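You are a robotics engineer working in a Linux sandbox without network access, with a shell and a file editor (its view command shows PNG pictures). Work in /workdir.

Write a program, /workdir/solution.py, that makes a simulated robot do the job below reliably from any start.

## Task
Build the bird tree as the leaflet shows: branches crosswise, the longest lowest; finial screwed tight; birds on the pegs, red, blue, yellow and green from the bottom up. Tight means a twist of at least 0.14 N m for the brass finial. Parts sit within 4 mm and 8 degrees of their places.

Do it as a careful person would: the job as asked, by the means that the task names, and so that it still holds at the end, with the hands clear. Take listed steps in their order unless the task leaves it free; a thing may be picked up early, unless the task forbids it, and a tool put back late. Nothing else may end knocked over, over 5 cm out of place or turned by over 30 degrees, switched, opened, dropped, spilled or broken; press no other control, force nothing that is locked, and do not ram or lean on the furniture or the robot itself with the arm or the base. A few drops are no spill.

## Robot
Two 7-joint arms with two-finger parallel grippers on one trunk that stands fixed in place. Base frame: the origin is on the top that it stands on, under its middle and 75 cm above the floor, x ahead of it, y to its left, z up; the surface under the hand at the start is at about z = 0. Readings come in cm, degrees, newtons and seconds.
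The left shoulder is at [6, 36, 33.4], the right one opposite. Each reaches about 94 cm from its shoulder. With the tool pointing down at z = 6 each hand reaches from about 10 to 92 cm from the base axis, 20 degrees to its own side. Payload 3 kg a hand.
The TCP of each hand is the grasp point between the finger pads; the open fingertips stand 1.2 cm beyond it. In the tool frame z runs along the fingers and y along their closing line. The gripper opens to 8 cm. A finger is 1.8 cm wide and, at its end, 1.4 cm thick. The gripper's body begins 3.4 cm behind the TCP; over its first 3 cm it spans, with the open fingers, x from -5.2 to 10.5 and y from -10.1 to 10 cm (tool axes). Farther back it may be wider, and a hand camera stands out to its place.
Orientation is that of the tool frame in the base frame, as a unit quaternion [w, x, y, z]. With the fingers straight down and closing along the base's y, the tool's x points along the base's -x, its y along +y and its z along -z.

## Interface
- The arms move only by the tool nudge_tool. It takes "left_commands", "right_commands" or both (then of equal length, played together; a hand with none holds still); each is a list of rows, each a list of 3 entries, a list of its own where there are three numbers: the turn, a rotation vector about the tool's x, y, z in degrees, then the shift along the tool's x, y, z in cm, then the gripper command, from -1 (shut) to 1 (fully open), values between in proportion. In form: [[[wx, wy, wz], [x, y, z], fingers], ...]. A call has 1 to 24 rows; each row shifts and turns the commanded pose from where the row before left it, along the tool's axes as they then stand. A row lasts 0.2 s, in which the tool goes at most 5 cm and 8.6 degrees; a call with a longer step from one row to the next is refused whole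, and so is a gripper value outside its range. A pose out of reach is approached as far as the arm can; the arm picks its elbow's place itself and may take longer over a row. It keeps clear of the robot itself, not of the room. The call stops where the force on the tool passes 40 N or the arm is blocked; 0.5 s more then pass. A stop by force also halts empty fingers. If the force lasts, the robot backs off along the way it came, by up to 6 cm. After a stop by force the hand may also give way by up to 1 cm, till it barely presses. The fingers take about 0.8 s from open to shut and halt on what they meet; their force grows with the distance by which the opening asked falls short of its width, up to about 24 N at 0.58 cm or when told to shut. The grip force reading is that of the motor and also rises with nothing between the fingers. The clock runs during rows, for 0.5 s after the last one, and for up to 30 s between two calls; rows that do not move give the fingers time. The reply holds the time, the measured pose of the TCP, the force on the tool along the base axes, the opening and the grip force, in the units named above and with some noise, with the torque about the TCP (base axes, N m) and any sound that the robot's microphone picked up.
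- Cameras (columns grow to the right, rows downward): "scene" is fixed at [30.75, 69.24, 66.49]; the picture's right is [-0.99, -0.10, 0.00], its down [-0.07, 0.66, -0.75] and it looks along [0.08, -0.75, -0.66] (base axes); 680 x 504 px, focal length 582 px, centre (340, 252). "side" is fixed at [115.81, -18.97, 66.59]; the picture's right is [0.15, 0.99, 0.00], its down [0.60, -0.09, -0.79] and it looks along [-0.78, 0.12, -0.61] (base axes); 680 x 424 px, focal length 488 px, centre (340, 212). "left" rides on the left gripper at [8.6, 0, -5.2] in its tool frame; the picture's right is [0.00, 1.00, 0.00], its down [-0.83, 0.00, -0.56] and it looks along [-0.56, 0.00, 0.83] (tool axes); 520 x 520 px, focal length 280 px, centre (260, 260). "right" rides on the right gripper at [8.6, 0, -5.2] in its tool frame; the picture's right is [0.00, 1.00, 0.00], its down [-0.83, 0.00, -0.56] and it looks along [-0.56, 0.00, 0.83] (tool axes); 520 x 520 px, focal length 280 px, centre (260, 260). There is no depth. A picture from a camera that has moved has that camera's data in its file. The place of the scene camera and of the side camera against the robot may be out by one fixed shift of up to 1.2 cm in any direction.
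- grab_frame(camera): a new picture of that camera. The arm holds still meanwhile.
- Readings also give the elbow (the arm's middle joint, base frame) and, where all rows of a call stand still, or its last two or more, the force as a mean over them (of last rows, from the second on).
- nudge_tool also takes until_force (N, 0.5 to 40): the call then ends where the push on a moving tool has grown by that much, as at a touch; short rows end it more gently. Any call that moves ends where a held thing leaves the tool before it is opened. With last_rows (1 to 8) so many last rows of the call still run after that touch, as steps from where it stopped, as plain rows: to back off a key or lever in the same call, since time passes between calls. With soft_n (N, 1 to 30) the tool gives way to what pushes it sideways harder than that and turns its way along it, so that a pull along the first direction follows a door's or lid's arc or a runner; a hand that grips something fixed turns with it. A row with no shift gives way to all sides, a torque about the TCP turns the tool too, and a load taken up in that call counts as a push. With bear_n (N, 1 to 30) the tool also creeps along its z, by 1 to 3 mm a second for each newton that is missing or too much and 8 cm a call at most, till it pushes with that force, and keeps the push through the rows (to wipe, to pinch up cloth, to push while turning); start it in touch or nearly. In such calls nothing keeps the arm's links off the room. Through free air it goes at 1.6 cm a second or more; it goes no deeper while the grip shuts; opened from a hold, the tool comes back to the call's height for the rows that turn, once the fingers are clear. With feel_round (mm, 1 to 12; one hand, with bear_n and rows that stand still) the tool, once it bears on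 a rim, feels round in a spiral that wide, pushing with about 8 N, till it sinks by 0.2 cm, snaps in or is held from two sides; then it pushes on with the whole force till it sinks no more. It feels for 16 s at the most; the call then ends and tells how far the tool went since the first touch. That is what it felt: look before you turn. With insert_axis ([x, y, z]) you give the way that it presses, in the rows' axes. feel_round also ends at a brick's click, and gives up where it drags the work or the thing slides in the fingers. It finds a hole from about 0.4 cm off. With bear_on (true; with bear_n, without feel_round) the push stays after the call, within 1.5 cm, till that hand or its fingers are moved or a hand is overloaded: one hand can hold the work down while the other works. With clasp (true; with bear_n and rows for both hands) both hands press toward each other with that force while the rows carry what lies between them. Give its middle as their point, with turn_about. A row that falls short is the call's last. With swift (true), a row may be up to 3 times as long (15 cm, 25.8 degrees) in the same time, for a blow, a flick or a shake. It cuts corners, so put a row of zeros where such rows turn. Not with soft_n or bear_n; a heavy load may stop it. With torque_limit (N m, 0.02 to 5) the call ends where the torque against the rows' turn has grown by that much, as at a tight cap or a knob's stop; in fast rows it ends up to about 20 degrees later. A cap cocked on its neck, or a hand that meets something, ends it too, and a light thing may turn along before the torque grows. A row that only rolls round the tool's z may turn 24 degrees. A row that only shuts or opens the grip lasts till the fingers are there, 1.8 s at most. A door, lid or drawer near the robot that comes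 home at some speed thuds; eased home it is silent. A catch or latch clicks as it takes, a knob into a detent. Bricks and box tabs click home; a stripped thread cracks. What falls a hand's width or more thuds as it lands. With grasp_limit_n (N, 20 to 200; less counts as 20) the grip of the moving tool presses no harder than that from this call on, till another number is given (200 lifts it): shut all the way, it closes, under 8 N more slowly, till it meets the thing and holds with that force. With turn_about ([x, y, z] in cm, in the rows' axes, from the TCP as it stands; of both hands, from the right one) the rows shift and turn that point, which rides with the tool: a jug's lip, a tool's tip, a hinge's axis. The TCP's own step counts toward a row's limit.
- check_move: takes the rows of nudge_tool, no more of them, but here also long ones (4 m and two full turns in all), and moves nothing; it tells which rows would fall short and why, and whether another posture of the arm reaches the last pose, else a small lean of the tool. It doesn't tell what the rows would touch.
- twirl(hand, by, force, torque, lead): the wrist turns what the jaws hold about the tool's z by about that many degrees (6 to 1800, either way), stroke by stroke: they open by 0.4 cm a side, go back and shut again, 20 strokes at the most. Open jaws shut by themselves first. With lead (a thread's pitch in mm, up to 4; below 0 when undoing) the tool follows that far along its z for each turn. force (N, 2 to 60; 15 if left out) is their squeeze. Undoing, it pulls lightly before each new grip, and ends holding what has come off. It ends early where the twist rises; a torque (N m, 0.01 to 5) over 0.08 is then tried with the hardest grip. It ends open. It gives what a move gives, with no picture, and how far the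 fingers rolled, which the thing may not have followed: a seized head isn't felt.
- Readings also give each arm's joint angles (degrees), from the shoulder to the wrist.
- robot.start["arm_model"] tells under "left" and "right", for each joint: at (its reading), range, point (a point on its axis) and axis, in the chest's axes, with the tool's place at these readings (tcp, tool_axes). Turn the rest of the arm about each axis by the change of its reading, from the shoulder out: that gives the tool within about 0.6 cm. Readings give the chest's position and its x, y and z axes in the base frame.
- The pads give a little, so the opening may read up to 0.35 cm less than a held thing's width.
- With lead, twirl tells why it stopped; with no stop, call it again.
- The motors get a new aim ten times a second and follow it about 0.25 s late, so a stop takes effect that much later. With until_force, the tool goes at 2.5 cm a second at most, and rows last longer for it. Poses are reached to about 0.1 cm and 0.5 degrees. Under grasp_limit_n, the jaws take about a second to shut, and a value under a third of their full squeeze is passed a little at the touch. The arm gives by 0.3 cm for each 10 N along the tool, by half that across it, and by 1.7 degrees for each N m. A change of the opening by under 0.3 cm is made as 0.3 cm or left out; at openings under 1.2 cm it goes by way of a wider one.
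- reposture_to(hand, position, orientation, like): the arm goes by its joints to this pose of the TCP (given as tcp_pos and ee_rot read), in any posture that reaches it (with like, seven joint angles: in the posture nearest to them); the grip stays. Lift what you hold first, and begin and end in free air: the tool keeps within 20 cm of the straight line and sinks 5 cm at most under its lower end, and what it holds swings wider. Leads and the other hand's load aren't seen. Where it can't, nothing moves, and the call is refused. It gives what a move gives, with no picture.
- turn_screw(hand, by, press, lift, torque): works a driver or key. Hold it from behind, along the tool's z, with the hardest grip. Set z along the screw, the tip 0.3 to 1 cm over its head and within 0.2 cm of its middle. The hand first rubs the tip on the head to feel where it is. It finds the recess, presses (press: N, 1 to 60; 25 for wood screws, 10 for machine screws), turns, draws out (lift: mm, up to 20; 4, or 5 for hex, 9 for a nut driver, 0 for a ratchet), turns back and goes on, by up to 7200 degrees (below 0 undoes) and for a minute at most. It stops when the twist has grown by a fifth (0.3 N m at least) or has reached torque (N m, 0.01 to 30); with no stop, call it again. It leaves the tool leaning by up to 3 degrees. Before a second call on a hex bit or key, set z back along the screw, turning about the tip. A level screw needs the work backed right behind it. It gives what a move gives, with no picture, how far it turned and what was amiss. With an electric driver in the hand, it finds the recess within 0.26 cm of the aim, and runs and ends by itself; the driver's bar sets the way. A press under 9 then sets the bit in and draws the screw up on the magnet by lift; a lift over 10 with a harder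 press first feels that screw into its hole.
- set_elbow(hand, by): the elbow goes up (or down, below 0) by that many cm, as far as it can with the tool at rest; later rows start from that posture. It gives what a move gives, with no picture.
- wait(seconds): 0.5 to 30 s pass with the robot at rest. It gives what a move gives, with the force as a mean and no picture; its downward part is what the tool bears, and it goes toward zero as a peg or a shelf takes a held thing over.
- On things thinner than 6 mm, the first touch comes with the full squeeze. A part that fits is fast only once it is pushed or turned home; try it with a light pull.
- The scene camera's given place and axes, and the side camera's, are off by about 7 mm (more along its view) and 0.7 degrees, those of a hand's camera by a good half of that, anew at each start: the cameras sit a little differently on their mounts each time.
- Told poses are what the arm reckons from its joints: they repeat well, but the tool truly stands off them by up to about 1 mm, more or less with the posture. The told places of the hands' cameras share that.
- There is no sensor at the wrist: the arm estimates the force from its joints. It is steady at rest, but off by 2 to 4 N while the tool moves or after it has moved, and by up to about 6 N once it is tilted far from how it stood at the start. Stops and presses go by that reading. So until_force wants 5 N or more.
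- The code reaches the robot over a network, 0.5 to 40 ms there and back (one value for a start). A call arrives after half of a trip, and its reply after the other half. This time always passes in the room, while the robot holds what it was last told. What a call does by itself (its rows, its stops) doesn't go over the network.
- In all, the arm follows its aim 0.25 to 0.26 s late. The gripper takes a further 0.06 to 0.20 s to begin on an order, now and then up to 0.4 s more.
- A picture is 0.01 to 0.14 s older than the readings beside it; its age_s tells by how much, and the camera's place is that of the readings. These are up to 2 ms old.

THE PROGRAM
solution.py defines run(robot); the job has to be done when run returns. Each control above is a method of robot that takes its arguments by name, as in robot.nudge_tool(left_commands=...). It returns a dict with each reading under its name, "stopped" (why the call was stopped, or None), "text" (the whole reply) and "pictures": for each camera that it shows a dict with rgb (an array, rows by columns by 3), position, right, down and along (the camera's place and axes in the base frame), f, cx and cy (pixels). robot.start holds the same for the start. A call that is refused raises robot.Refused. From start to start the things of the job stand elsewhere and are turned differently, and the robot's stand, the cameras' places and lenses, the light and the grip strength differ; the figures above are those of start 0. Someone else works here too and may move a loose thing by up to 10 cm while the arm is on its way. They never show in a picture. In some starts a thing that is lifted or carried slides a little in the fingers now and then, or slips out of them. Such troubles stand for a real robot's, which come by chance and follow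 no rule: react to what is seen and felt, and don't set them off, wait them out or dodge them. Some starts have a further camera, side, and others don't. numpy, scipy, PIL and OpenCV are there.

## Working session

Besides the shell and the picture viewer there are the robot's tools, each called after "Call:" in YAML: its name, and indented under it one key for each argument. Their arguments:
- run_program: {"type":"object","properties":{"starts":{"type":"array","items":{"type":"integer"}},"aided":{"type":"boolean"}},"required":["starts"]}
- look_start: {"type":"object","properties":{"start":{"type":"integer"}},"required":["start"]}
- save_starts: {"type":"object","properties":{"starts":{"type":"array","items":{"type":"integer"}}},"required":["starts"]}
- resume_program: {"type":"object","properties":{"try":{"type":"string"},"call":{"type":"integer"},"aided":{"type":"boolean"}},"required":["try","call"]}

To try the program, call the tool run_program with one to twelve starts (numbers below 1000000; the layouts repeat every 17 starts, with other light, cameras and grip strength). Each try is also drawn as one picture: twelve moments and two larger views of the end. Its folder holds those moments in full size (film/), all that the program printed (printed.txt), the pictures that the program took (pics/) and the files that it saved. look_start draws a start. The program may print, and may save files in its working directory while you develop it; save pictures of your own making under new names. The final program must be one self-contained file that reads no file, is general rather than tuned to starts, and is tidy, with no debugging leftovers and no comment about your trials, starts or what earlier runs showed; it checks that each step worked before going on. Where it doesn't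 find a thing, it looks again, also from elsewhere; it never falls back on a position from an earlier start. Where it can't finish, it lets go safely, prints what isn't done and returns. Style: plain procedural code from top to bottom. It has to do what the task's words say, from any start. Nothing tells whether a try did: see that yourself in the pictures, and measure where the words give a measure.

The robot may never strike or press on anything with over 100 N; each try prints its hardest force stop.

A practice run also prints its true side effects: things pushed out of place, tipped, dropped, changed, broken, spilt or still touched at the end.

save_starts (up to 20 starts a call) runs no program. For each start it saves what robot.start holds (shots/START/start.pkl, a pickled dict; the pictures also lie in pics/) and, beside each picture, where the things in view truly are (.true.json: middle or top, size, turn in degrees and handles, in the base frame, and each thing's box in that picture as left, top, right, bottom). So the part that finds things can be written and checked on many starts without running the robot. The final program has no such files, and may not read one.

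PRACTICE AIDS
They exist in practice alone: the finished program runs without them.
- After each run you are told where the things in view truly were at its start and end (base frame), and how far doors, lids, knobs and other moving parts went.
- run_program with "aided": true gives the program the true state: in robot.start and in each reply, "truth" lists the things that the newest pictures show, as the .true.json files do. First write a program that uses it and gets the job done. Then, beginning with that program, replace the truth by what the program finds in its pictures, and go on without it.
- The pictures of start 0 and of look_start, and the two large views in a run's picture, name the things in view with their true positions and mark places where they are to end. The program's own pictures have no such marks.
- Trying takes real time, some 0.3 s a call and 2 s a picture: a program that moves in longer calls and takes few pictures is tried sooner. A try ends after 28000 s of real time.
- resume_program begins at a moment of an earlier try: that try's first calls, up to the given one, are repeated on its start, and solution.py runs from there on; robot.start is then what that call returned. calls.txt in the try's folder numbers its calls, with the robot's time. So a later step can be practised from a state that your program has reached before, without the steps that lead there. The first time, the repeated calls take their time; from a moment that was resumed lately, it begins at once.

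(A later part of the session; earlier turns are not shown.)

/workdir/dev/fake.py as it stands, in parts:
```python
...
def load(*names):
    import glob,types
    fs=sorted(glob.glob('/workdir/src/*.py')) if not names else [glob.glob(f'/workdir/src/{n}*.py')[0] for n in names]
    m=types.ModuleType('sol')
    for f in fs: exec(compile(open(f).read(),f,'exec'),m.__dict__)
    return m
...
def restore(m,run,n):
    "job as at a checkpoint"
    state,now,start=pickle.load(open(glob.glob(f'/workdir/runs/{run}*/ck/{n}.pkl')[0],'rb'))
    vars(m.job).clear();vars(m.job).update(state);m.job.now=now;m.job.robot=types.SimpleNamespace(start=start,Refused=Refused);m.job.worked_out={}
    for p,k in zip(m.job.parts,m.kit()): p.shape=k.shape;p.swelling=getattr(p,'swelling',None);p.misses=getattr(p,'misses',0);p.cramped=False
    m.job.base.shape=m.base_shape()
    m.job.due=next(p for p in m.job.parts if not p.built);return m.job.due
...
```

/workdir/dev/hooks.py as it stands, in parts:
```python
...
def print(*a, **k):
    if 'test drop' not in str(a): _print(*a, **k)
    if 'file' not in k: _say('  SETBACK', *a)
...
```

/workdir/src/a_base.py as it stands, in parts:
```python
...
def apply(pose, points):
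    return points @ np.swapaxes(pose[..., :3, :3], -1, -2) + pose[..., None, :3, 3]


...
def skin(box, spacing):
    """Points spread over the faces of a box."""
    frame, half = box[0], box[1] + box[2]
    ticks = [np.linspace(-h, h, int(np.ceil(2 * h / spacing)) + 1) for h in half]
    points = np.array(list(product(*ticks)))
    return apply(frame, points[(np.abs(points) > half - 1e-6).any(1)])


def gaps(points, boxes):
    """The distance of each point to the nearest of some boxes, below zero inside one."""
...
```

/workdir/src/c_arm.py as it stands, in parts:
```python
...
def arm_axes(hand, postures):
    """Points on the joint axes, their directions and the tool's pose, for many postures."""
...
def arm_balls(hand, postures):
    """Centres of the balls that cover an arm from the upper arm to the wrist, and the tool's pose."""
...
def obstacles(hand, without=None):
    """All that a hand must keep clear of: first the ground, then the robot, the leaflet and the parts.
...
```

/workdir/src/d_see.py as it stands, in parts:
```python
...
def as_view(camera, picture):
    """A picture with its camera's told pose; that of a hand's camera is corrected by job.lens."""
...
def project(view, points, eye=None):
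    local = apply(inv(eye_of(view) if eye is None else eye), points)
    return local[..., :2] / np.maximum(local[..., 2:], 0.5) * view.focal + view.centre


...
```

```bash
cd /workdir/dev; cat hooks.py; cat fake.py; cat d11.py; cat ../mk.sh; cat lg.sh sect.sh ov.py ed.py
```

```text
# ======== practice hooks
import pickle as _pk, time as _tm, os as _os, traceback as _tb
np.set_printoptions(precision=2, suppress=True, linewidth=200)
_D = SimpleNamespace(n=0, k=0, truth={}, t0=_tm.time(), log=open('log.txt', 'w'), quiet=0)
_LIMIT = 4200
def _say(*a): print(f"[{_D.n} {job.now['time']:.0f}s]", *a, file=_D.log, flush=True)
class _Proxy:
    def __init__(s, r, start): s._r, s.start, s.Refused = r, start, r.Refused
    def __getattr__(s, name):
        def f(**kw):
            if _tm.time() - _D.t0 > _LIMIT: raise RuntimeError('practice time limit')
            try: r = getattr(s._r, name)(**kw); _D.n += 1
            except s.Refused as e:
                _say('   REFUSED', name, str(e)[:90], kw.get('hand'), np.round(kw.get('like', 0)), 'from', posture(kw['hand']).round() if 'hand' in kw else ''); raise
            if r.get('truth'): _D.truth = r['truth']
            heard = [l for l in r['text'].split('\n') if 'heard' in l or l.startswith(('stopped:', 'fingers rolled'))]
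            if name == 'twirl': _say('   twirl', kw['by'], r['text'][:60], '|', r.get('stopped'), tool_pose(kw['hand'])[2, 3].round(2), r[kw['hand'] + '_tcp_pos'], r[kw['hand'] + '_width'])
            if r.get('stopped') or heard: _say('   !', name, (r.get('stopped') or '')[:110], heard or '')
            return r
        return f
def _true(part, pose):
    T = _D.truth.get('things', []) if isinstance(_D.truth, dict) else _D.truth
    if not T or pose is None: return ''
    off = {'stem': (0, 0, 10), 'branch': (0, 0, .925), 'finial': (0, 0, 1.5), None: (0, 0, 2.6)}.get(part.kind, (-.39, 0, 1.86) if part.kind in BIRD_COLOURS else (0, 0, 1.6))
    c = apply(pose, np.array([off]))[0]; t = min(T, key=lambda t: norm(c - t['centre']))
    if norm(c - t['centre']) > 1.5: return ''
    return f"err{c - t['centre']} l{lean_of(pose):.1f}/{t['tilt']} h{heading_of(pose[:, 0]):.0f}/{t['yaw']}"
def _desc(T):
    T = inv(job.site) @ T
    return f"({T[0,3]:.1f} {T[1,3]:.1f} {T[2,3]:.1f} h{heading_of(np.cross(T[:3,1],[0,0,-1])):.0f} t{np.degrees(np.arctan2(-T[2,0],-T[2,2])):.0f} r{np.degrees(np.arcsin(T[2,1])):.0f})"
def _overlay(shape, seen, v, covers, size=260):
    c = apply(seen, shape.middle[None])[0]; half = min(norm(shape.corners - shape.middle, axis=1).max() * 1.3, 12)
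    x = project(v, c[None], np.eye(4))[0]; w = min(half / max(c[2], 1) * v.focal, 260); k = size / 2 / w
    if w == 260: x = v.centre
    A = np.array([[k, 0, size / 2 - k * x[0]], [0, k, size / 2 - k * x[1]]])
    im = cv2.warpAffine(v.rgb, A, (size, size), flags=cv2.INTER_CUBIC); im = (255 * (np.clip(im, 0, 255) / 255) ** .75).astype(np.uint8)
    p, n, wt, o = visible_edges(shape, v, seen, covers)
    for q, oo in zip(project(v, p, inv(seen)) @ A[:, :2].T + A[:, 2], o):
        cv2.circle(im, tuple(int(a) for a in np.rint(q * 8)), 4, (0, 255, 255) if oo else (255, 0, 255), -1, cv2.LINE_AA, 3)
    return im
def _state(): return {k: v for k, v in vars(job).items() if k not in ('robot', 'debug_fits', 'debug_plan', 'worked_out', 'now')}
def _pic(tag, part, poses, views):
    _os.makedirs('ov', exist_ok=True); _D.k += 1
    ims = [_overlay(part.shape, inv(eye_of(v)) @ P, v, covers_for(part, P)(v)) for P, v in zip(poses, views)]
    cv2.imwrite(f'ov/{_D.n:04d}_{tag}_{part.kind}.jpg', np.hstack(ims)[..., ::-1])
def _keep(tag, part, views, **more):
    "the inputs of a fit, to repeat it offline"
    _os.makedirs('fits', exist_ok=True)
    slim = [{k: (x.astype(np.uint8) if k == 'rgb' else x) for k, x in vars(v).items() if k != 'kinds'} for v in views]
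    for s, v in zip(slim, views): s['rgb'] = cv2.imencode('.png', np.clip(np.rint(v.rgb), 0, 255).astype(np.uint8))[1]
    parts = [{k: x for k, x in vars(p).items() if k != 'shape'} for p in job.parts]
    _pk.dump(dict(views=slim, parts=parts, index=[p is part for p in job.parts].index(True), site=job.site, lens=job.lens, cast=job.cast, leaflet=job.leaflet,
                  base=job.base.pose, truth=_D.truth, now={k: v for k, v in job.now.items() if k != 'pictures'}, **more), open(f'fits/{_D.n:04d}_{tag}.pkl', 'wb'))
def _wrap(name):
    def deco(g):
        f = globals()[name]; globals()[name] = lambda *a, **k: g(f, *a, **k)
    return deco
def _checkpoint(tag):
    _os.makedirs('ck', exist_ok=True)
    now = {k: v for k, v in job.now.items() if k != 'pictures'}
    grasps = {id(p.shape): vars(p.shape).pop('grasps', None) for p in job.parts[::-1] if hasattr(p.shape, 'grasps')}
    _pk.dump((_state(), now, {k: v for k, v in job.robot.start.items() if k != 'pictures'}), open(f'ck/{_D.n}.pkl', 'wb'))
    for p in job.parts:
        if grasps.get(id(p.shape)) is not None: p.shape.grasps = grasps[id(p.shape)]
    _say(tag)
@_wrap('install')
def _(f, part):
    _checkpoint(f'=== {part.name} ' + ('lost' if part.pose is None else f'{(inv(job.site) @ part.pose)[:3, 3]} lean {lean_of(part.pose):.0f}') + f' real {_tm.time() - _D.t0:.0f}')
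    return f(part)
@_wrap('next_to_take')
def _(f, part):
    r = f(part)
    if r is not part or part.cramped: _say('  TIGHT', r.name, part.cramped)
    return r
@_wrap('choose_grasp')
def _(f, part, *a, **k):
    t = _tm.time(); h, g = f(part, *a, **k)
    if h is None: _say('  no grasp')
    else: _say(f'  grasp {h} w{g.width:.1f} g{g.cost:.1f} {_desc(part.pose @ g.taken)} [{_tm.time() - t:.0f}s]')
    return h, g
_fits = []
@_wrap('settled')
def _(f, *a, **k):
    r = f(*a, **k); _fits.append(r[1]); return r
@_wrap('refit')
def _(f, part, views, *a):
    P = part.pose; _fits.clear(); _keep('refit', part, views); r = f(part, views, *a)
    _say(f'  refit {part.name} q{_fits[0]:.2f}/{max(_fits):.2f}', 'LOST' if part.pose is None else f'moved {(centre_of(part.shape, part.pose) - centre_of(part.shape, P))} rot {norm(rotation_between(P, part.pose)):.0f}', _true(part, part.pose))
    _pic('refit', part, [P if part.pose is None else part.pose] * len(views), views); return r
@_wrap('fit_in_hand')
def _(f, part, views):
    P = part.in_hand; _keep('hand', part, views); q = f(part, views)
    _say(f'  in hand q{q:.2f} w{job.now[part.hand + "_width"]} d{(centre_of(part.shape, part.in_hand) - centre_of(part.shape, P))} r{rotation_between(inv(part.in_hand), inv(P))}', _true(part, views[-1].tool @ part.in_hand))
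    _pic('hand', part, [v.tool @ part.in_hand for v in views], views); return q
@_wrap('fit_mate')
def _(f, part, views):
    m = mate_of(part); P = m.pose; _keep('mate', part, views); q = f(part, views); tip = np.array([[0, 0, 20. * (m.kind == 'stem') + 4 * (m.kind is None)]])
    _say(f'  mate q{q:.2f} d{(apply(m.pose, tip) - apply(P, tip))[0]} r{rotation_between(P, m.pose)}', _true(m, m.pose))
    _pic('mate', m, [m.pose] * len(views), views); return q
@_wrap('is_seated')
def _(f, part, views, *a):
    _keep('seat', part, views); g = globals(); fp = g['fit_pose']; got = []
    g['fit_pose'] = lambda *a, **k: (got.append(fp(*a, **k)), got[-1])[1]
    r = f(part, views, *a); g['fit_pose'] = fp; P, q = got[-1]; seat = mate_of(part).pose @ inv(mate_of(part).seat) @ part.seat
    _say(f'  seated {r} q{q:.2f} d{centre_of(part.shape, P) - centre_of(part.shape, seat)} r{rotation_between(seat, P)}', _true(part, P))
    _pic('seat', part, [P] * len(views), views); return r
@_wrap('feel_to')
def _(f, hand, goal, *a):
    r = f(hand, goal, *a); _say(f'  feel {_desc(goal)} short {r:.2f} off {(tool_pose(hand) - goal)[:3, 3]} F {job.now[hand + "_ft_force"]} w{job.now[hand + "_width"]}'); return r
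@_wrap('mount')
def _(f, part):
    _checkpoint('  mount'); return f(part)
@_wrap('choose_seat')
def _(f, part, *a, **k):
    s, d = f(part, *a, **k); _say('  seat', None if s is None else f'{_desc(s @ inv(part.in_hand))} drop {d:.1f}'); return s, d
_print = print
def print(*a, **k):
    if 'test drop' not in str(a): _print(*a, **k)
    if 'file' not in k: _say('  SETBACK', *a)
@_wrap('branch_sag')
def _(f, part, seat, view):
    _keep('sag', part, [view], seat=seat); r = f(part, seat, view); _say(f'  sag {r:.2f}'); return r
@_wrap('fit_at')
def _(f, *a, **k):
    r = f(*a, **k); job.debug_fits = getattr(job, 'debug_fits', []) + [r]; return r
@_wrap('find_parts')
def _(f, views, least, *a, **k):
    lost = [p for p in job.parts if p.pose is None]; job.debug_fits = []; t = _tm.time(); f(views, least, *a, **k)
    if 0 < len(lost) < 8:
        _say('  find', [(p.name, 'no' if p.pose is None else f'{(inv(job.site) @ p.pose)[:3, 3]} {_true(p, p.pose)}') for p in lost], sorted([round(float(x[1]), 2) for x in job.debug_fits])[::-1][:4], f'[{_tm.time() - t:.0f}s]')
        for p in lost:
            if p.pose is not None: vs = best_views(centre_of(p.shape, p.pose), views); _pic('find', p, [p.pose] * len(vs), vs)
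@_wrap('look_over')
def _(f):
    _checkpoint('=== look over'); return f()
for _n in ('put_down', 'search', 'screw_tight'):
    @_wrap(_n)
    def _(f, part, *a, _n=_n):
        _say(' ', _n); r = f(part, *a); _say(' ', _n, 'done', r, '' if part.hand is None else tool_pose(part.hand)[:3, 3]); return r
_run = run
def run(robot):
    try:
        if 'arm_model' in robot.start and robot.start['time'] == 0 or not _RESUME: _run(_Proxy(robot, robot.start))
        else:
            state, now, start = _pk.load(open('/workdir/runs/%s/ck/%d.pkl' % _RESUME, 'rb'))
            vars(job).update(state); job.now = now; job.robot = _Proxy(robot, start); _D.n = _RESUME[1]; job.worked_out = {}; job.failed = []; job.tried = None; job.base.seat = job.site
            for p in job.parts:
                p.cramped = False
                if p.built and not hasattr(p, 'seat'): p.seat = p.pose
            g = globals(); g['wake_up'] = lambda r: None; g['prepare'] = lambda: None
            g['experiment']() if 'experiment' in g else _run(None)
    except Exception: _say(_tb.format_exc()); raise
    finally: _say('END real', round(_tm.time() - _D.t0), 'cpu', round(_tm.process_time()), 'MB', __import__('resource').getrusage(0).ru_maxrss // 1024, [p.name for p in job.parts if not p.built])
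def _one_thread():
    import ctypes
    cv2.setNumThreads(1)
        for f in ('scipy_openblas_set_num_threads64_', 'scipy_openblas_set_num_threads', 'openblas_set_num_threads'):
            if hasattr(ctypes.CDLL(lib), f): getattr(ctypes.CDLL(lib), f)(1)
try: _one_thread()
except Exception: pass
import pickle,sys,importlib.util,subprocess,numpy as np
class Refused(Exception): pass
class Fake:
    Refused=Refused
    def __init__(s,i): s.start=pickle.load(open(f'/workdir/shots/{i}/start.pkl','rb'))
def load(*names):
    import glob,types
    fs=sorted(glob.glob('/workdir/src/*.py')) if not names else [glob.glob(f'/workdir/src/{n}*.py')[0] for n in names]
    m=types.ModuleType('sol')
    for f in fs: exec(compile(open(f).read(),f,'exec'),m.__dict__)
    return m
import glob,types
def data(i,m):
    "loads survey data of start i into module m's job; returns dict of view lists"
    f=sorted(glob.glob(f'/workdir/runs/*_start{i}/data.pkl'))[-1]
    D=pickle.load(open(f,'rb'));r=Fake(i%17);m.wake_up(r);m.job.site=D.pop('site')
    for k in D: D[k]=[types.SimpleNamespace(**{**v,'rgb':v['rgb'].astype(np.float32),'kinds':{}}) for v in D[k]]
    for vs in D.values():
        for v in vs:
            if v.camera in m.HANDS:
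                t=v.told@np.linalg.inv(m.CAMERA_MOUNT);t[:3,3]=v.tool[:3,3];v.tool=t;v.told=t@m.CAMERA_MOUNT;v.opening=8.0
    return D
import cv2
from PIL import Image
def logviews(m,run):
    out=[]
    for tag,cam,r in pickle.load(open(f'/workdir/runs/{run}/log.pkl','rb')):
        p=r['pictures'][cam];R=np.stack([p['right'],p['down'],p['along']],1)@m.CAMERA_MOUNT[:3,:3].T
        m.job.now[cam+'_tcp_pos']=p['position']-R@m.CAMERA_MOUNT[:3,3]-{'left':np.array([.08,-.055,0]),'right':np.array([-.07,-.06,.03])}.get(cam,0)
        v=m.as_view(cam,r['pictures'][cam]);v.tag=tag;out.append(v)
    return out
def overlay(m,shape,seen,v,size=300,half=None,covers=(),centre=None):
    c=m.apply(seen,(shape.corners.mean(0) if centre is None else np.array(centre))[None])[0]
    if half is None: half=np.linalg.norm(shape.corners-shape.corners.mean(0),axis=1).max()*1.25
    x=m.project(v,c[None],np.eye(4))[0];w=half/max(c[2],1)*v.focal;k=size/2/w
    A=np.array([[k,0,size/2-k*x[0]],[0,k,size/2-k*x[1]]])
    im=cv2.warpAffine(v.rgb,A,(size,size),flags=cv2.INTER_CUBIC);im=(255*(np.clip(im,0,255)/255)**.75).astype(np.uint8)
    p,n,wt,o=m.visible_edges(shape,v,seen,covers)
    for q,oo in zip(m.project(v,p,np.linalg.inv(seen))@A[:,:2].T+A[:,2],o):
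        cv2.circle(im,tuple(int(a) for a in np.rint(q*8)),5,(0,255,255) if oo else (255,0,255),-1,cv2.LINE_AA,3)
    return im
def show(ims,cols,f='/workdir/dev/o.png'):
    ims=list(ims)
    while len(ims)%cols: ims.append(ims[0]*0)
    Image.fromarray(np.vstack([np.hstack(ims[i:i+cols]) for i in range(0,len(ims),cols)])).save(f)
import json
def truth(i):
    T={}
    for f in glob.glob(f'/workdir/shots/{i%17}/pics/*.true.json'):
        for t in json.load(open(f))['things']: T[(t['name'],tuple(t['centre']))]=t
    return list(T.values())
STARTS=[1,13,0,4,7,10,11,12]
def surveyed(i,m):
    "sets m.job up as after get_bearings; returns the views"
    fs=sorted(glob.glob(f'/workdir/runs/*_start{i}/data2.pkl'))
    if fs:
        D=pickle.load(open(fs[-1],'rb'));m.wake_up(Fake(i%17))
        for k in ('site','lens','cast','leaflet'): setattr(m.job,k,D[k])
        return [types.SimpleNamespace(**{**v,'rgb':v['rgb'].astype(np.float32),'kinds':{}}) for v in D['views']]
    D=data(i,m)
    for h in m.HANDS: m.calibrate(h,D['base_'+h]);m.calibrate(h,[v for v in D['base_'+h]+D['table']+D['over'] if v.camera==h]);m.balance_colours(h,D['base_'+h])
    m.locate_leaflet(D['table']+D['over'][1:3])
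    return D['table']+D['base_left']+D['base_right']
def restore(m,run,n):
    "job as at a checkpoint"
    state,now,start=pickle.load(open(glob.glob(f'/workdir/runs/{run}*/ck/{n}.pkl')[0],'rb'))
    vars(m.job).clear();vars(m.job).update(state);m.job.now=now;m.job.robot=types.SimpleNamespace(start=start,Refused=Refused);m.job.worked_out={}
    for p,k in zip(m.job.parts,m.kit()): p.shape=k.shape;p.swelling=getattr(p,'swelling',None);p.misses=getattr(p,'misses',0);p.cramped=False
    m.job.base.shape=m.base_shape()
    m.job.due=next(p for p in m.job.parts if not p.built);return m.job.due
def refit_case(m,run,name,kit=[]):
    "job as at a kept fit; gives the part, the views and the record"
    D=pickle.load(open(glob.glob(f'/workdir/runs/{run}*/fits/{name}*.pkl')[0],'rb'));J=m.job
    for k in ('site','lens','cast','leaflet','now'): setattr(J,k,D[k])
    if not kit: kit+=m.kit()
    J.parts=[types.SimpleNamespace(shape=k.shape,**p) for k,p in zip(kit,D['parts'])]
    J.base=types.SimpleNamespace(kind=None,shape=m.base_shape(),pose=D['base'],seat=J.site)
    V=[types.SimpleNamespace(**{**v,'rgb':(v['rgb'] if v['rgb'].ndim==3 else cv2.imdecode(v['rgb'],1)).astype(np.float32),'kinds':{}}) for v in D['views']]
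    return J.parts[D['index']],V,D
def call_views(m,run,a,b):
    "the hand pictures of calls a..b of a run as views (job must be restored)"
    d=glob.glob(f'/workdir/runs/{run}*')[0]
    calls=[int(l.split()[0]) for l in open(d+'/calls.txt') if 'grab_frame' in l]
    pics=sorted([f for f in glob.glob(d+'/pics/*.png') if not f.split('/')[-1].startswith('000')],key=lambda f:int(f.split('/')[-1].split('_')[0]))
    out=[]
    for c,f in zip(calls,pics):
        cam=f.split('_')[-1][:-4]
        if a<=c<=b and cam in m.HANDS:
            p=json.load(open(f[:-4]+'.json'));p['rgb']=np.array(Image.open(f).convert('RGB'))
            R=np.stack([p['right'],p['down'],p['along']],1)@m.CAMERA_MOUNT[:3,:3].T
            m.job.now[cam+'_tcp_pos']=p['position']-R@m.CAMERA_MOUNT[:3,3]-{'left':np.array([.08,-.055,0]),'right':np.array([-.07,-.06,.03])}[cam]*0
            v=m.as_view(cam,p);v.call=c;out.append(v)
    return out
from fake import *
np.set_printoptions(precision=1,suppress=True,linewidth=200)
m=load();J=m.job
for run,n in [a.split(':') for a in sys.argv[1:]]:
    part=restore(m,run,int(n));J.failed=[];J.worked_out={}
    for p in J.parts:
        if p.hand: part=p
    def fake_call(c,**k):
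        h=k.get('hand')
        if c=='nudge_tool':
            key=[x for x in k if x.endswith('commands')][0];J.now[key.split('_')[0]+'_width']=4*(k[key][-1][2]+1)
        if c=='reposture_to':
            J.now[h+'_joint angles']=k['like'];J.now[h+'_tcp_pos']=k['position'];J.now[h+'_ee_rot']=k['orientation']
        if c=='grab_frame': raise KeyError
        return {'stopped':None}
    fw=m.__dict__.setdefault('_fw',m.find_way)
    def find_way(hand,a,b):
        import time;t=time.time();w=fw(hand,a,b);print(run,n,hand,a.round(),'->',b.round(),'way',None if w is None else len(w),round(time.time()-t,1),'s')
        if w is None:
            cloud,boxes=m.carried_cloud(hand),m.obstacles(hand)
            for nm,q in (('start',a),('end',b)):
                d=np.array(m.detours(hand,q));T=m.arm_axes(hand,d)[2]
                print(' ',nm,(np.linalg.inv(J.site)@T[0])[:3,3],'n',len(d),'gap',m.least_gap(T,cloud,boxes),'arm',m.arm_gap(hand,d))
                print('    free out',''.join(str(int(m.leg_is_free(hand,q,x,cloud,boxes))) for x in d[1:]),'to rest',''.join(str(int(m.leg_is_free(hand,x,J.rest[hand],cloud,boxes))) for x in d))
        return w
    m.find_way=find_way;m.call=fake_call
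    try: (m.mount if part.hand else m.pick_up)(part)
    except KeyError: print('ok')
    except m.Setback as e: print(e)
print(np.array(J.robot.start['arm_model']['left']['range']).T,J.rest)
#!/bin/bash
# mk.sh [run call [experiment.py]]  builds solution.py with practice hooks
cd /workdir
(for f in src/*.py; do cat $f; echo; done; if [ -n "$1" ]; then echo "_RESUME=('$1',$2)"; else echo "_RESUME=None"; fi; cat dev/hooks.py $3) > solution.py
python -c "import ast;ast.parse(open('solution.py').read())" && python -m pyflakes solution.py 2>/dev/null | grep -v "redefinition of unused '_'" | head
#!/bin/bash
# lg.sh run_start from to  : log lines between calls, without the touch stops
awk -F'[[ ]' -v a=$2 -v b=$3 '$2>=a && $2<=b' /workdir/runs/$1*/log.txt | grep -v "changed by as much" | sed -E 's/ +/ /g; s/\[ /[/g; s/ [0-9]+s\]/]/; s/([ [-])0\./\1./g' | cut -c1-${4:-170}
sect () 
{ 
    awk -v n="$2" '/=== /{f=index($0,n)} f' ../runs/$1/log.txt | grep -v "changed by as much\| sag \|mount$" | sed -E 's/ +/ /g; s/\[ /[/g; s/ [0-9]+s\]/]/; s/([ [-])0\./\1./g' | cut -c1-${3:-130}
}
import sys,glob,numpy as np,cv2
# ov.py run from to [pattern]
run,a,b=sys.argv[1],int(sys.argv[2]),int(sys.argv[3]);pat=sys.argv[4] if len(sys.argv)>4 else ''
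T=[]
for f in sorted(glob.glob(f'/workdir/runs/{run}*/ov/*{pat}*.jpg')):
    n=f.split('/')[-1][:-4]
    if a<=int(n[:4])<=b:
        im=cv2.imread(f)
        for k in range(im.shape[1]//260):
            t=im[:,260*k:260*k+260].copy();cv2.putText(t,n,(3,14),0,.45,(0,255,0),1);T.append(t)
T=T[:30];c=6
while len(T)%c: T.append(T[0]*0)
cv2.imwrite('/workdir/dev/o.png',np.vstack([np.hstack(T[i:i+c]) for i in range(0,len(T),c)]))
def ed(name,*pairs):
    import glob
    p=glob.glob(f'/workdir/src/{name}*.py')[0] if len(name)==1 else name;s=open(p).read()
    for a,b in zip(pairs[::2],pairs[1::2]):
        assert s.count(a)==1,(s.count(a),a)
        s=s.replace(a,b)
    open(p,'w').write(s)
```

```bash
cd /workdir/dev; ./lg.sh 020_start62 95 140 190; sed -n '/^12[0-9] /p' ../runs/020_start62/calls.txt | cut -c1-300; ls ../runs/020_start62 ../runs/020_start62/ck
```

```text
[96] feel (0.0 -.2 13.7 h90 t-90 r-0) short .28 off [. -.01 .28] F [-.4, -3.0, 1.5] w1.13
[97] in hand q0.52 w1.13 d[. -. -.01] r[. -.19 -.03] 
[98] feel (0.0 -.2 12.3 h90 t-90 r-0) short 1.65 off [.01 -.03 1.65] F [-1.0, -3.3, 1.1] w1.13
[104] mate q0.93 d[-.06 -.03 -.06] r[. . .01] 
[104] seated True q0.60 d[.01 -. .02] r[-.07 .11 -.06] 
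[104] === spacer 1 [16.73 26.1 1.33] lean 89 real 320
[104] grasp left w3.0 g0.3 (15.4 26.0 1.9 h4 t24 r0) [1s]
[110] refit spacer 1 q0.75/0.75 moved [.07 .01 .15] rot 0 
[110] grasp left w3.0 g0.3 (15.8 26.0 1.6 h4 t9 r0) [1s]
[112] feel (15.8 26.0 1.6 h4 t9 r0) short .00 off [-.03 -.03 -.01] F [1.3, .3, 1.4] w3.57
[115] in hand q0.65 w2.72 d[.09 .03 .19] r[-.05 .86 .79] 
[115] mount
[115] seat (-.3 -.1 6.1 h30 t-82 r1) drop 5.0
[120] in hand q0.73 w2.72 d[-.01 . .02] r[.11 .2 -.12] 
[120] mate q0.33 d[. . .] r[. . .] 
[120] seat (-.3 -.1 6.1 h30 t-81 r1) drop 5.0
[124] feel (-.3 -.1 22.1 h30 t-81 r1) short .00 off [-.04 -.03 -.05] F [-1.1, 3.3, .2] w2.72
[125] in hand q0.69 w2.72 d[-.01 -. . ] r[.1 . .08] 
[126] ! nudge_tool stopped in row 20 (left hand): the arm was blocked; the commanded pose is now the measured one 
[126] feel (-.3 -.1 11.1 h30 t-81 r1) short 5.71 off [-.06 -.09 5.71] F [.4, 2.9, -2.3] w2.72
[127] ! nudge_tool ['heard: thud']
[128] ! nudge_tool stopped in row 2 (left hand): the arm was blocked; the commanded pose is now the measured one 
[128] SETBACK spacer 1: stopped in row 2 (left hand): the arm was blocked; the commanded pose is now the measured one
[129] grasp right w3.0 g0.3 (-.1 -.0 17.0 h-90 t-60 r0) [2s]
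[130] SETBACK spacer 1: no free way for the left arm
[130] grasp right w3.0 g0.3 (-.1 -.0 17.0 h-90 t-60 r0) [2s]
[131] SETBACK spacer 1: no free way for the left arm
[131] grasp right w3.0 g0.3 (-.1 -.0 17.0 h-90 t-60 r0) [2s]
[132] SETBACK spacer 1: no free way for the left arm
[132] grasp right w3.0 g0.3 (-.1 -.0 17.0 h-90 t-60 r0) [3s]
[133] SETBACK spacer 1: no free way for the left arm
[133] grasp right w3.0 g0.3 (-.1 -.0 17.0 h-90 t-60 r0) [2s]
[134] SETBACK spacer 1: no free way for the left arm
[134] grasp right w3.0 g0.3 (-.1 -.0 17.0 h-90 t-60 r0) [3s]
[135] SETBACK spacer 1: no free way for the left arm
[135] grasp right w3.0 g0.3 (-.1 -.0 17.0 h-90 t-60 r0) [2s]
[136] SETBACK spacer 1: no free way for the left arm
[136] grasp right w3.0 g0.3 (-.1 -.0 17.0 h-90 t-60 r0) [2s]
[137] SETBACK spacer 1: no free way for the left arm
[137] grasp right w3.0 g0.3 (-.1 -.0 17.0 h-90 t-60 r0) [2s]
[138] SETBACK spacer 1: no free way for the left arm
[138] grasp right w3.0 g0.3 (-.1 -.0 17.0 h-90 t-60 r0) [3s]
[139] SETBACK spacer 1: no free way for the left arm
[139] grasp right w3.0 g0.3 (-.1 -.0 17.0 h-90 t-60 r0) [2s]
[140] SETBACK spacer 1: no free way for the left arm
[140] grasp right w3.0 g0.3 (-.1 -.0 17.0 h-90 t-60 r0) [2s]
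120 185.9 s grab_frame
121 187.8 s nudge_tool
122 189.2 s nudge_tool
123 190.3 s nudge_tool
124 194.0 s nudge_tool
125 194.1 s grab_frame
126 198.9 s nudge_tool
127 200.1 s nudge_tool
128 200.9 s nudge_tool
129 202.3 s nudge_tool
../runs/020_start62:
calls.txt
ck
film
film.png
fits
log.txt
ov
pics
printed.txt
solution.py

../runs/020_start62/ck:
104.pkl
115.pkl
59.pkl
69.pkl
87.pkl
```

```bash
cd /workdir/dev; ./lg.sh 020_start61 180 215 190 | uniq -c | head -50; OMP_NUM_THREADS=1 python d11.py 020_start61:201
```

```text
      1 [180] in hand q0.65 w2.92 d[-. .01 .01] r[.03 .52 .3 ] 
      1 [182] feel (-.4 -.0 13.9 h-0 t-43 r-1) short .00 off [.06 .08 .08] F [.9, 1.0, 2.2] w2.92
      1 [190] mate q0.60 d[-.2 -.03 -.06] r[-.42 -.89 . ] 
      1 [190] seated True q0.78 d[-.03 .07 .02] r[-.26 .47 -. ] 
      1 [190] === 20 cm branch [-.24 -24.48 1.21] lean 1 real 552
      1 [190] grasp right w1.8 g1.0 (-.2 -21.8 2.9 h-90 t-20 r1) [1s]
      1 [196] refit 20 cm branch q0.31/0.31 LOST 
      1 [196] find [('20 cm branch', '[-.18 -17.4 1.22] ')] [.68, .26, .0, .0] [1s]
      1 [196] grasp right w1.8 g1.0 (-.2 -20.1 2.9 h-90 t-10 r0) [0s]
      1 [198] feel (-.2 -20.1 2.9 h-90 t-10 r0) short .00 off [-.03 -.02 .03] F [.1, .0, -1.1] w3.6
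      1 [201] in hand q0.65 w1.67 d[-.02 -.02 .06] r[.8 1.79 .2 ] 
      1 [201] mount
      1 [201] seat (-2.8 -.2 13.1 h-179 t-8 r1) drop 7.0
      1 [201] SETBACK 20 cm branch: no free way for the right arm
      1 [201] mount
      1 [201] seat (2.7 -.1 13.1 h1 t-8 r1) drop 7.0
      1 [201] SETBACK 20 cm branch: no free way for the right arm
      1 [201] mount
      1 [201] seat (-2.8 -.2 13.1 h-179 t-8 r1) drop 7.0
      1 [201] SETBACK 20 cm branch: no free way for the right arm
      1 [201] mount
      1 [201] seat (2.7 -.1 13.1 h1 t-8 r1) drop 7.0
      1 [201] SETBACK 20 cm branch: no free way for the right arm
      1 [201] mount
      1 [201] seat None
      1 [201] put_down
      1 [201] SETBACK 20 cm branch: no free way for the right arm
      1 [201] mount
      1 [201] seat None
      1 [201] put_down
      1 [201] SETBACK 20 cm branch: no free way for the right arm
      1 [201] mount
      1 [201] seat None
      1 [201] put_down
      1 [201] SETBACK 20 cm branch: no free way for the right arm
      1 [201] mount
      1 [201] seat None
      1 [201] put_down
      1 [201] SETBACK 20 cm branch: no free way for the right arm
      1 [201] mount
      1 [201] seat None
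      1 [201] put_down
      1 [201] SETBACK 20 cm branch: no free way for the right arm
      1 [201] mount
      1 [201] seat None
      1 [201] put_down
      1 [201] SETBACK 20 cm branch: no free way for the right arm
      1 [201] mount
      1 [201] seat None
      1 [201] put_down
020_start61 201 right [ -1.  19.  -1. 142. -28.  21. -65.] -> [ 17.  -6.   2. 131.   4.  63.  15.] way None 0.7 s
  start [ -0.2 -20.    5.9] n 18 gap [ 1.5 -0.1  1.8  3.   3.   3.   3.   3.   3.   3.   2.1  0.8 -0.4  0.8  2.1  3.   3.   2.2] arm [10.5 11.4 11.7 12.5 12.5 12.5 10.9 12.5 12.4 12.5  6.6  4.5  4.4  7.1  6.   7.8 12.3 10.8]
    free out 00000000000100000 to rest 011111111111000111
  end [-2.2 -3.4 28.9] n 18 gap [3. 3. 3. 3. 3. 3. 3. 3. 3. 3. 3. 3. 3. 3. 3. 3. 3. 3.] arm [12.5 12.5 12.5 12.5 12.5 12.5 12.4 12.5 12.5 12.5 12.5 12.5 12.5 12.5 12.5 12.5 12.5 12.5]
    free out 11111111111111111 to rest 111111111111111111
no free way for the right arm
[[-164.  -99. -164.    6. -164.  -33. -209.]
 [ 164.   99.  164.  174.  164.  179.  119.]] {'left': array([-10.3, -42.9,  -0.2, 141.3,  -0.2,  81.6, -10.5]), 'right': array([-10.3, -42.9,  -0.2, 141.3,  -0.2,  81.6, -10.5])}
```

```bash
cd /workdir/dev; ls ../runs/020_start62/film; python - <<'E'
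from PIL import Image
import glob
fs=sorted(glob.glob('/workdir/runs/020_start62/film/*'))
for f in fs: print(f,Image.open(f).size)
E
cat ../runs/020_start62/printed.txt | head -5; ./lg.sh 020_start62 0 96 170 | head -70
```

```text
00_0s.png
01_19s.png
02_33s.png
03_50s.png
04_69s.png
05_107s.png
06_128s.png
07_144s.png
08_171s.png
09_206s.png
10_232s.png
11_270s.png
/workdir/runs/020_start62/film/00_0s.png (640, 400)
/workdir/runs/020_start62/film/01_19s.png (640, 400)
/workdir/runs/020_start62/film/02_33s.png (640, 400)
/workdir/runs/020_start62/film/03_50s.png (640, 400)
/workdir/runs/020_start62/film/04_69s.png (640, 400)
/workdir/runs/020_start62/film/05_107s.png (640, 400)
/workdir/runs/020_start62/film/06_128s.png (640, 400)
/workdir/runs/020_start62/film/07_144s.png (640, 400)
/workdir/runs/020_start62/film/08_171s.png (640, 400)
/workdir/runs/020_start62/film/09_206s.png (640, 400)
/workdir/runs/020_start62/film/10_232s.png (640, 400)
/workdir/runs/020_start62/film/11_270s.png (640, 400)
stem: it would not go on
spacer 1: stopped in row 2 (left hand): the arm was blocked; the commanded pose is now the measured one
spacer 1: no free way for the left arm
spacer 1: no free way for the left arm
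spacer 1: no free way for the left arm
[59] === stem [-10.8 -37.04 2.31] lean 90 real 205
[59] grasp right w1.2 g0.8 (-10.8 -27.0 2.8 h90 t0 r0) [3s]
[64] refit stem q0.85/0.85 moved [-.02 .03 .2 ] rot 1 
[64] refit 20 cm branch q0.73/0.73 moved [.01 -. -.01] rot 1 
[64] grasp right w1.2 g1.1 (-10.8 -27.0 3.0 h90 t0 r-8) [2s]
[66] feel (-10.8 -27.0 3.0 h90 t0 r-8) short .00 off [.03 -.05 -.01] F [.5, -.1, -.2] w2.98
[69] in hand q0.48 w1.14 d[-.05 -.01 -.21] r[. .59 .01] 
[69] mount
[69] seat (-.0 .3 11.8 h-90 t-89 r0) drop .0
[74] in hand q0.54 w1.14 d[.01 .03 .04] r[-. -.27 -.04] 
[74] mate q0.97 d[-.01 .01 .02] r[. . -.06] 
[74] seat (0.0 .3 11.8 h-90 t-90 r-0) drop .0
[78] feel (0.0 .3 12.9 h-90 t-90 r-0) short .91 off [.02 .02 .91] F [1.6, -5.2, 1.1] w1.13
[81] feel (0.0 .4 12.9 h-89 t-90 r-0) short .92 off [.01 -.09 .91] F [2.0, -6.7, 2.7] w1.13
[84] feel (-.0 .3 12.9 h-91 t-90 r-0) short .00 off [-.02 .08 .02] F [1.4, -5.2, .3] w1.13
[85] in hand q0.48 w1.13 d[-.78 .03 .01] r[. .73 .06] 
[86] SETBACK stem: it would not go on
[87] mount
[87] seat (-.0 -.3 12.6 h90 t-89 r0) drop .0
[92] in hand q0.51 w1.13 d[. -.02 -.08] r[-. -1.44 -.05] 
[92] mate q0.97 d[.03 -. -. ] r[. . .1] 
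[92] seat (0.0 -.2 12.6 h90 t-90 r-0) drop .0
[96] feel (0.0 -.2 13.7 h90 t-90 r-0) short .28 off [. -.01 .28] F [-.4, -3.0, 1.5] w1.13
```

View /workdir/runs/020_start62/film.png

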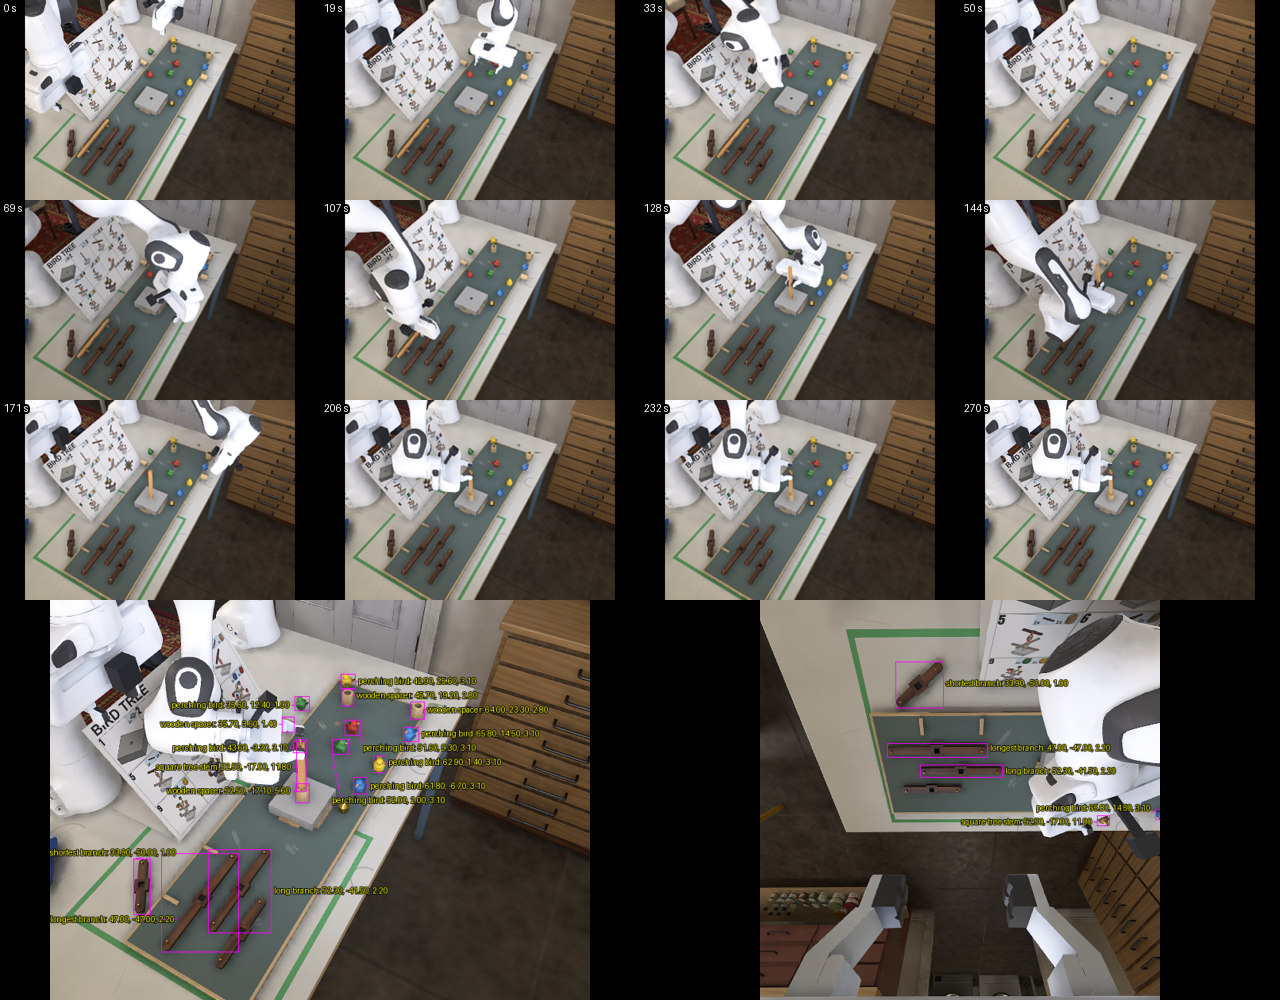

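View /workdir/runs/020_start62/film/10_232s.png

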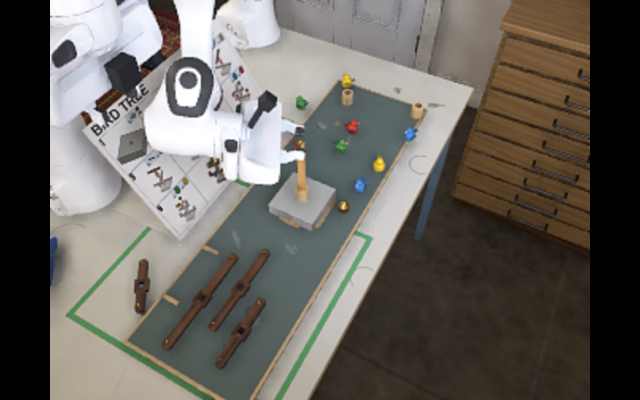

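```bash
cd /workdir; cp solution.py dev/solution_020.py; cat > solution.py <<'E'
def run(robot):
    print(robot.start['text'])
    for k in range(12):
        r=robot.nudge_tool(left_commands=[[[0,0,0],[-0.593,0,0.09],-1]])
        print(k,r['stopped'],r['left_tcp_pos'],r['left_joint angles'],r['left_elbow'],r['left_ft_force'],r['left_wrist_torque'])
        if r['stopped']: print(r['text']); break
    robot.grab_frame(camera='scene')
E
```

```text
(no output)
```

Call:
resume_program:
  try: "020_start62"
  call: 125

```text
start 62: the program ran to its end; ended at 202 s after 11 calls; force stops 0; side effects: tree bead0 is still touched; picture: runs/021_start62/film.png
truly, at the start (base frame, cm): square tree stem middle [41.7, -44.0, 2.5], turned -99.0 degrees; wooden spacer middle [67.7, 8.9, 1.4], turned -86.0 degrees; perching bird middle [43.6, -3.3, 3.1], turned 65.0 degrees; perching bird middle [51.6, 9.3, 3.1], turned 115.0 degrees; perching bird middle [65.8, 14.5, 3.1], turned -34.0 degrees; wooden spacer middle [36.2, 3.4, 2.0], turned 85.0 degrees; long branch middle [52.3, -41.5, 2.2], turned 90.0 degrees; perching bird middle [61.8, -6.7, 3.1], turned -5.0 degrees; longest branch middle [47.0, -47.0, 2.2], turned 90.0 degrees; wooden spacer middle [64.0, 23.3, 2.8], turned 151.0 degrees; perching bird middle [62.9, 1.4, 3.1], turned 24.0 degrees; perching bird middle [42.9, 25.6, 3.1], turned -69.0 degrees; perching bird middle [35.6, 12.4, 1.9], turned -84.0 degrees; wooden spacer middle [45.7, 19.2, 2.8], turned -6.0 degrees; shortest branch middle [33.9, -50.0, 1.0], turned 127.0 degrees; perching bird middle [52.0, 2.0, 3.1], turned 102.0 degrees
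truly, at the end (base frame, cm): square tree stem middle [52.5, -17.0, 11.8], turned 90.0 degrees; wooden spacer middle [52.6, -17.0, 15.9], turned -127.0 degrees; perching bird middle [43.6, -3.3, 3.1], turned 65.0 degrees; perching bird middle [51.6, 9.3, 3.1], turned 115.0 degrees; perching bird middle [65.8, 14.5, 3.1], turned -34.0 degrees; wooden spacer middle [35.7, 3.6, 1.4], turned 90.0 degrees; long branch middle [52.3, -41.5, 2.2], turned 90.0 degrees; perching bird middle [61.8, -6.7, 3.1], turned -5.0 degrees; longest branch middle [47.0, -47.0, 2.2], turned 90.0 degrees; wooden spacer middle [64.0, 23.3, 2.8], turned 151.0 degrees; perching bird middle [62.9, 1.4, 3.1], turned 24.0 degrees; perching bird middle [42.9, 25.6, 3.1], turned -69.0 degrees; perching bird middle [35.6, 12.4, 1.9], turned -84.0 degrees; wooden spacer middle [45.7, 19.2, 2.8], turned -6.0 degrees; shortest branch middle [33.9, -50.0, 1.0], turned 127.0 degrees; perching bird middle [52.0, 2.0, 3.1], turned 102.0 degrees
taken
0 None [52.19, -17.18, 21.51] [70.5, 46.3, -6.7, 85.2, -76.0, 85.6, -48.4] [16.39, 9.49, 49.28] [-1.2, 3.0, 0.7] [-0.2, 0.03, -0.29]
1 None [52.18, -17.17, 20.88] [70.5, 46.9, -6.6, 84.9, -76.0, 85.5, -48.0] [16.49, 9.31, 48.99] [-1.2, 2.3, -0.6] [-0.16, 0.0, -0.06]
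2 None [52.18, -17.18, 20.28] [70.4, 47.5, -6.6, 84.7, -76.0, 85.4, -47.7] [16.6, 9.08, 48.71] [-1.5, 2.2, 0.4] [-0.34, 0.17, -0.06]
3 None [52.2, -17.17, 19.67] [70.4, 48.2, -6.6, 84.4, -76.0, 85.3, -47.3] [16.59, 9.0, 48.41] [-1.0, 3.4, 1.0] [-0.47, 0.08, -0.19]
4 None [52.21, -17.2, 19.05] [70.4, 48.9, -6.6, 84.1, -76.0, 85.3, -46.9] [16.69, 8.8, 48.02] [0.3, 2.1, 0.5] [-0.35, -0.01, -0.18]
5 None [52.2, -17.23, 18.56] [70.3, 49.5, -6.5, 83.8, -75.9, 85.2, -46.6] [16.81, 8.7, 47.7] [0.0, 3.1, -1.7] [-0.26, -0.25, -0.18]
6 None [52.19, -17.24, 17.9] [70.3, 50.2, -6.5, 83.4, -75.9, 85.1, -46.2] [16.81, 8.48, 47.28] [-1.0, 3.1, -0.4] [-0.33, -0.15, -0.27]
7 None [52.2, -17.23, 17.27] [70.3, 51.0, -6.5, 83.1, -75.9, 85.0, -45.9] [16.9, 8.4, 46.93] [-1.5, 2.3, 0.2] [-0.23, 0.06, -0.15]
8 None [52.29, -17.2, 16.71] [70.2, 51.6, -6.5, 82.7, -75.9, 84.9, -45.6] [17.01, 8.2, 46.59] [-0.7, 2.7, 0.2] [-0.3, 0.04, -0.37]
9 stopped in row 1 (left hand): the arm was blocked; the commanded pose is now the measured one [52.33, -17.2, 16.41] [70.1, 52.0, -6.5, 82.6, -75.9, 84.8, -45.5] [17.12, 8.2, 46.39] [-0.9, 2.5, 0.4] [-0.2, 0.0, -0.23]
time: 201.6
left_tcp_pos: [52.33, -17.2, 16.41]
left_ee_rot: [-0.165, 0.731, 0.2, 0.631]
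left_ft_force: [-0.9, 2.5, 0.4]
left_wrist_torque: [-0.2, 0.0, -0.23]
left_width: 2.72
left_gripper_force: 33.3
left_joint angles: [70.1, 52.0, -6.5, 82.6, -75.9, 84.8, -45.5]
left_elbow: [17.12, 8.2, 46.39]
right_tcp_pos: [37.98, -41.97, 43.99]
right_ee_rot: [-0.003, 0.0, 1.0, 0.001]
right_ft_force: [0.9, -0.9, -0.8]
right_wrist_torque: [0.21, 0.06, -0.03]
right_width: 2.93
right_gripper_force: 0.0
right_joint angles: [-9.7, -42.7, -0.7, 141.1, -0.4, 81.8, -10.1]
right_elbow: [-9.08, -33.51, 62.2]
left joints allow a turn about the tool's z of: [160.0, -160.0]
the left forearm leant on something, up to 20 N
chest position: [-0.01, -0.0, 33.4]
chest axes: [[1.0, 0.0, 0.0], [0.0, 1.0, 0.0], [0.0, 0.0, 1.0]]
stops so far: 1
stopped in row 1 (left hand): the arm was blocked; the commanded pose is now the measured one
```

```bash
cd /workdir/dev; cat > t1.py <<'E'
from fake import *
np.set_printoptions(precision=1,suppress=True,linewidth=200)
m=load();J=m.job
part=restore(m,'020_start62',115);J.moving='left'
Q=np.array([[70.5, 46.3, -6.7, 85.2, -76.0, 85.6, -48.4],[70.3, 51.0, -6.5, 83.1, -75.9, 85.0, -45.9],[70.1, 52.0, -6.5, 82.6, -75.9, 84.8, -45.5]])
c,t=m.arm_balls('left',Q)
print(m.gaps(c,J.leaflet)-m.ARM_RADII); print(m.gaps(c,m.obstacles('left'))-m.ARM_RADII)
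print(m.apply(np.linalg.inv(J.leaflet[0][0]),c[-1]),J.leaflet[0][1])
E
OMP_NUM_THREADS=1 python t1.py; grep -l "leant" ../runs/*/printed.txt | head
```

```text
[[23.7 15.2 17.7 12.1 17.2 14.3 10.9  5.9  6.   6.6  3.2]
 [21.2 12.5 14.9  9.1 14.2 11.7  9.   4.   3.9  4.4  1.1]
 [20.7 12.  14.3  8.5 13.7 11.3  8.8  3.8  3.7  4.1  0.8]]
[[ 8.   6.1  9.5 12.1 13.1  8.7  6.   5.9  6.   6.6  3.2]
 [ 7.3  6.   9.9  9.1 12.7 10.2  8.3  4.   3.9  4.4  1.1]
 [ 7.3  6.1 10.1  8.5 12.7 10.6  8.8  3.8  3.7  4.1  0.8]]
[[  9.5  29.6  41.6]
 [  8.6  25.1  34.6]
 [ 12.9  15.7  33.8]
 [ 12.5  10.   26.8]
 [ 17.7   1.6  24.3]
 [ 17.3  -3.5  18.1]
 [ 17.   -8.5  11.8]
 [ 11.4  -4.4   8.9]
 [ 11.3  -7.    5.3]
 [ 11.3  -9.7   1.8]
 [  7.9 -12.2   4.6]] [ 1.6 21.4 15.8]
../runs/021_start62/printed.txt
```

```bash
cd /workdir/dev; ls ../runs/021_start62/pics ../runs/021_start62/film; cat > t1.py <<'E'
from fake import *
np.set_printoptions(precision=1,suppress=True,linewidth=200)
m=load();J=m.job
part=restore(m,'020_start62',115);J.moving='left'
Q=np.array([[70.1, 52.0, -6.5, 82.6, -75.9, 84.8, -45.5]])
c,t=m.arm_balls('left',Q); print(c[0]); print(m.arm_axes('left',Q)[0][0])
f=sorted(glob.glob('/workdir/runs/021_start62/pics/*scene.png'))[-1]
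p=json.load(open(f[:-4]+'.json'));p['rgb']=np.array(Image.open(f).convert('RGB'))
v=m.as_view('scene',p);im=cv2.resize(p['rgb'],None,fx=2,fy=2,interpolation=cv2.INTER_CUBIC)
for x,r in zip(c[0],m.ARM_RADII):
    px=m.project(v,x[None])[0]*2;d=m.apply(np.linalg.inv(v.told),x[None])[0,2]
    cv2.circle(im,tuple(int(a) for a in px),int(2*r*v.focal/d),(255,0,0),1)
for q in m.project(v,m.skin(J.leaflet[0],3))*2: cv2.circle(im,tuple(int(a) for a in q),1,(0,200,0),-1)
Image.fromarray(im).save('o.png')
E
OMP_NUM_THREADS=1 python t1.py
```

```text
../runs/021_start62/film:
00_0s.png
01_13s.png
02_33s.png
03_44s.png
04_57s.png
05_69s.png
06_114s.png
07_128s.png
08_144s.png
09_161s.png
10_194s.png
11_202s.png

../runs/021_start62/pics:
149_left.json
149_left.png
160_scene.json
160_scene.png
[[ 14.5  12.6  52.9]
 [ 17.1   8.2  46.4]
 [ 21.1  -1.4  47.8]
 [ 24.3  -7.   41.5]
 [ 30.  -15.5  42. ]
 [ 32.8 -20.5  36.4]
 [ 35.5 -25.5  30.8]
 [ 32.2 -21.4  25.5]
 [ 33.9 -24.1  22.4]
 [ 35.6 -26.8  19.3]
 [ 31.4 -29.3  20. ]]
[[  6.   36.   33.4]
 [  6.   36.   33.4]
 [ 14.5  12.6  52.9]
 [ 17.1   8.2  46.4]
 [ 32.2 -21.4  25.5]
 [ 32.2 -21.4  25.5]
 [ 43.8 -22.1  17.9]]
```

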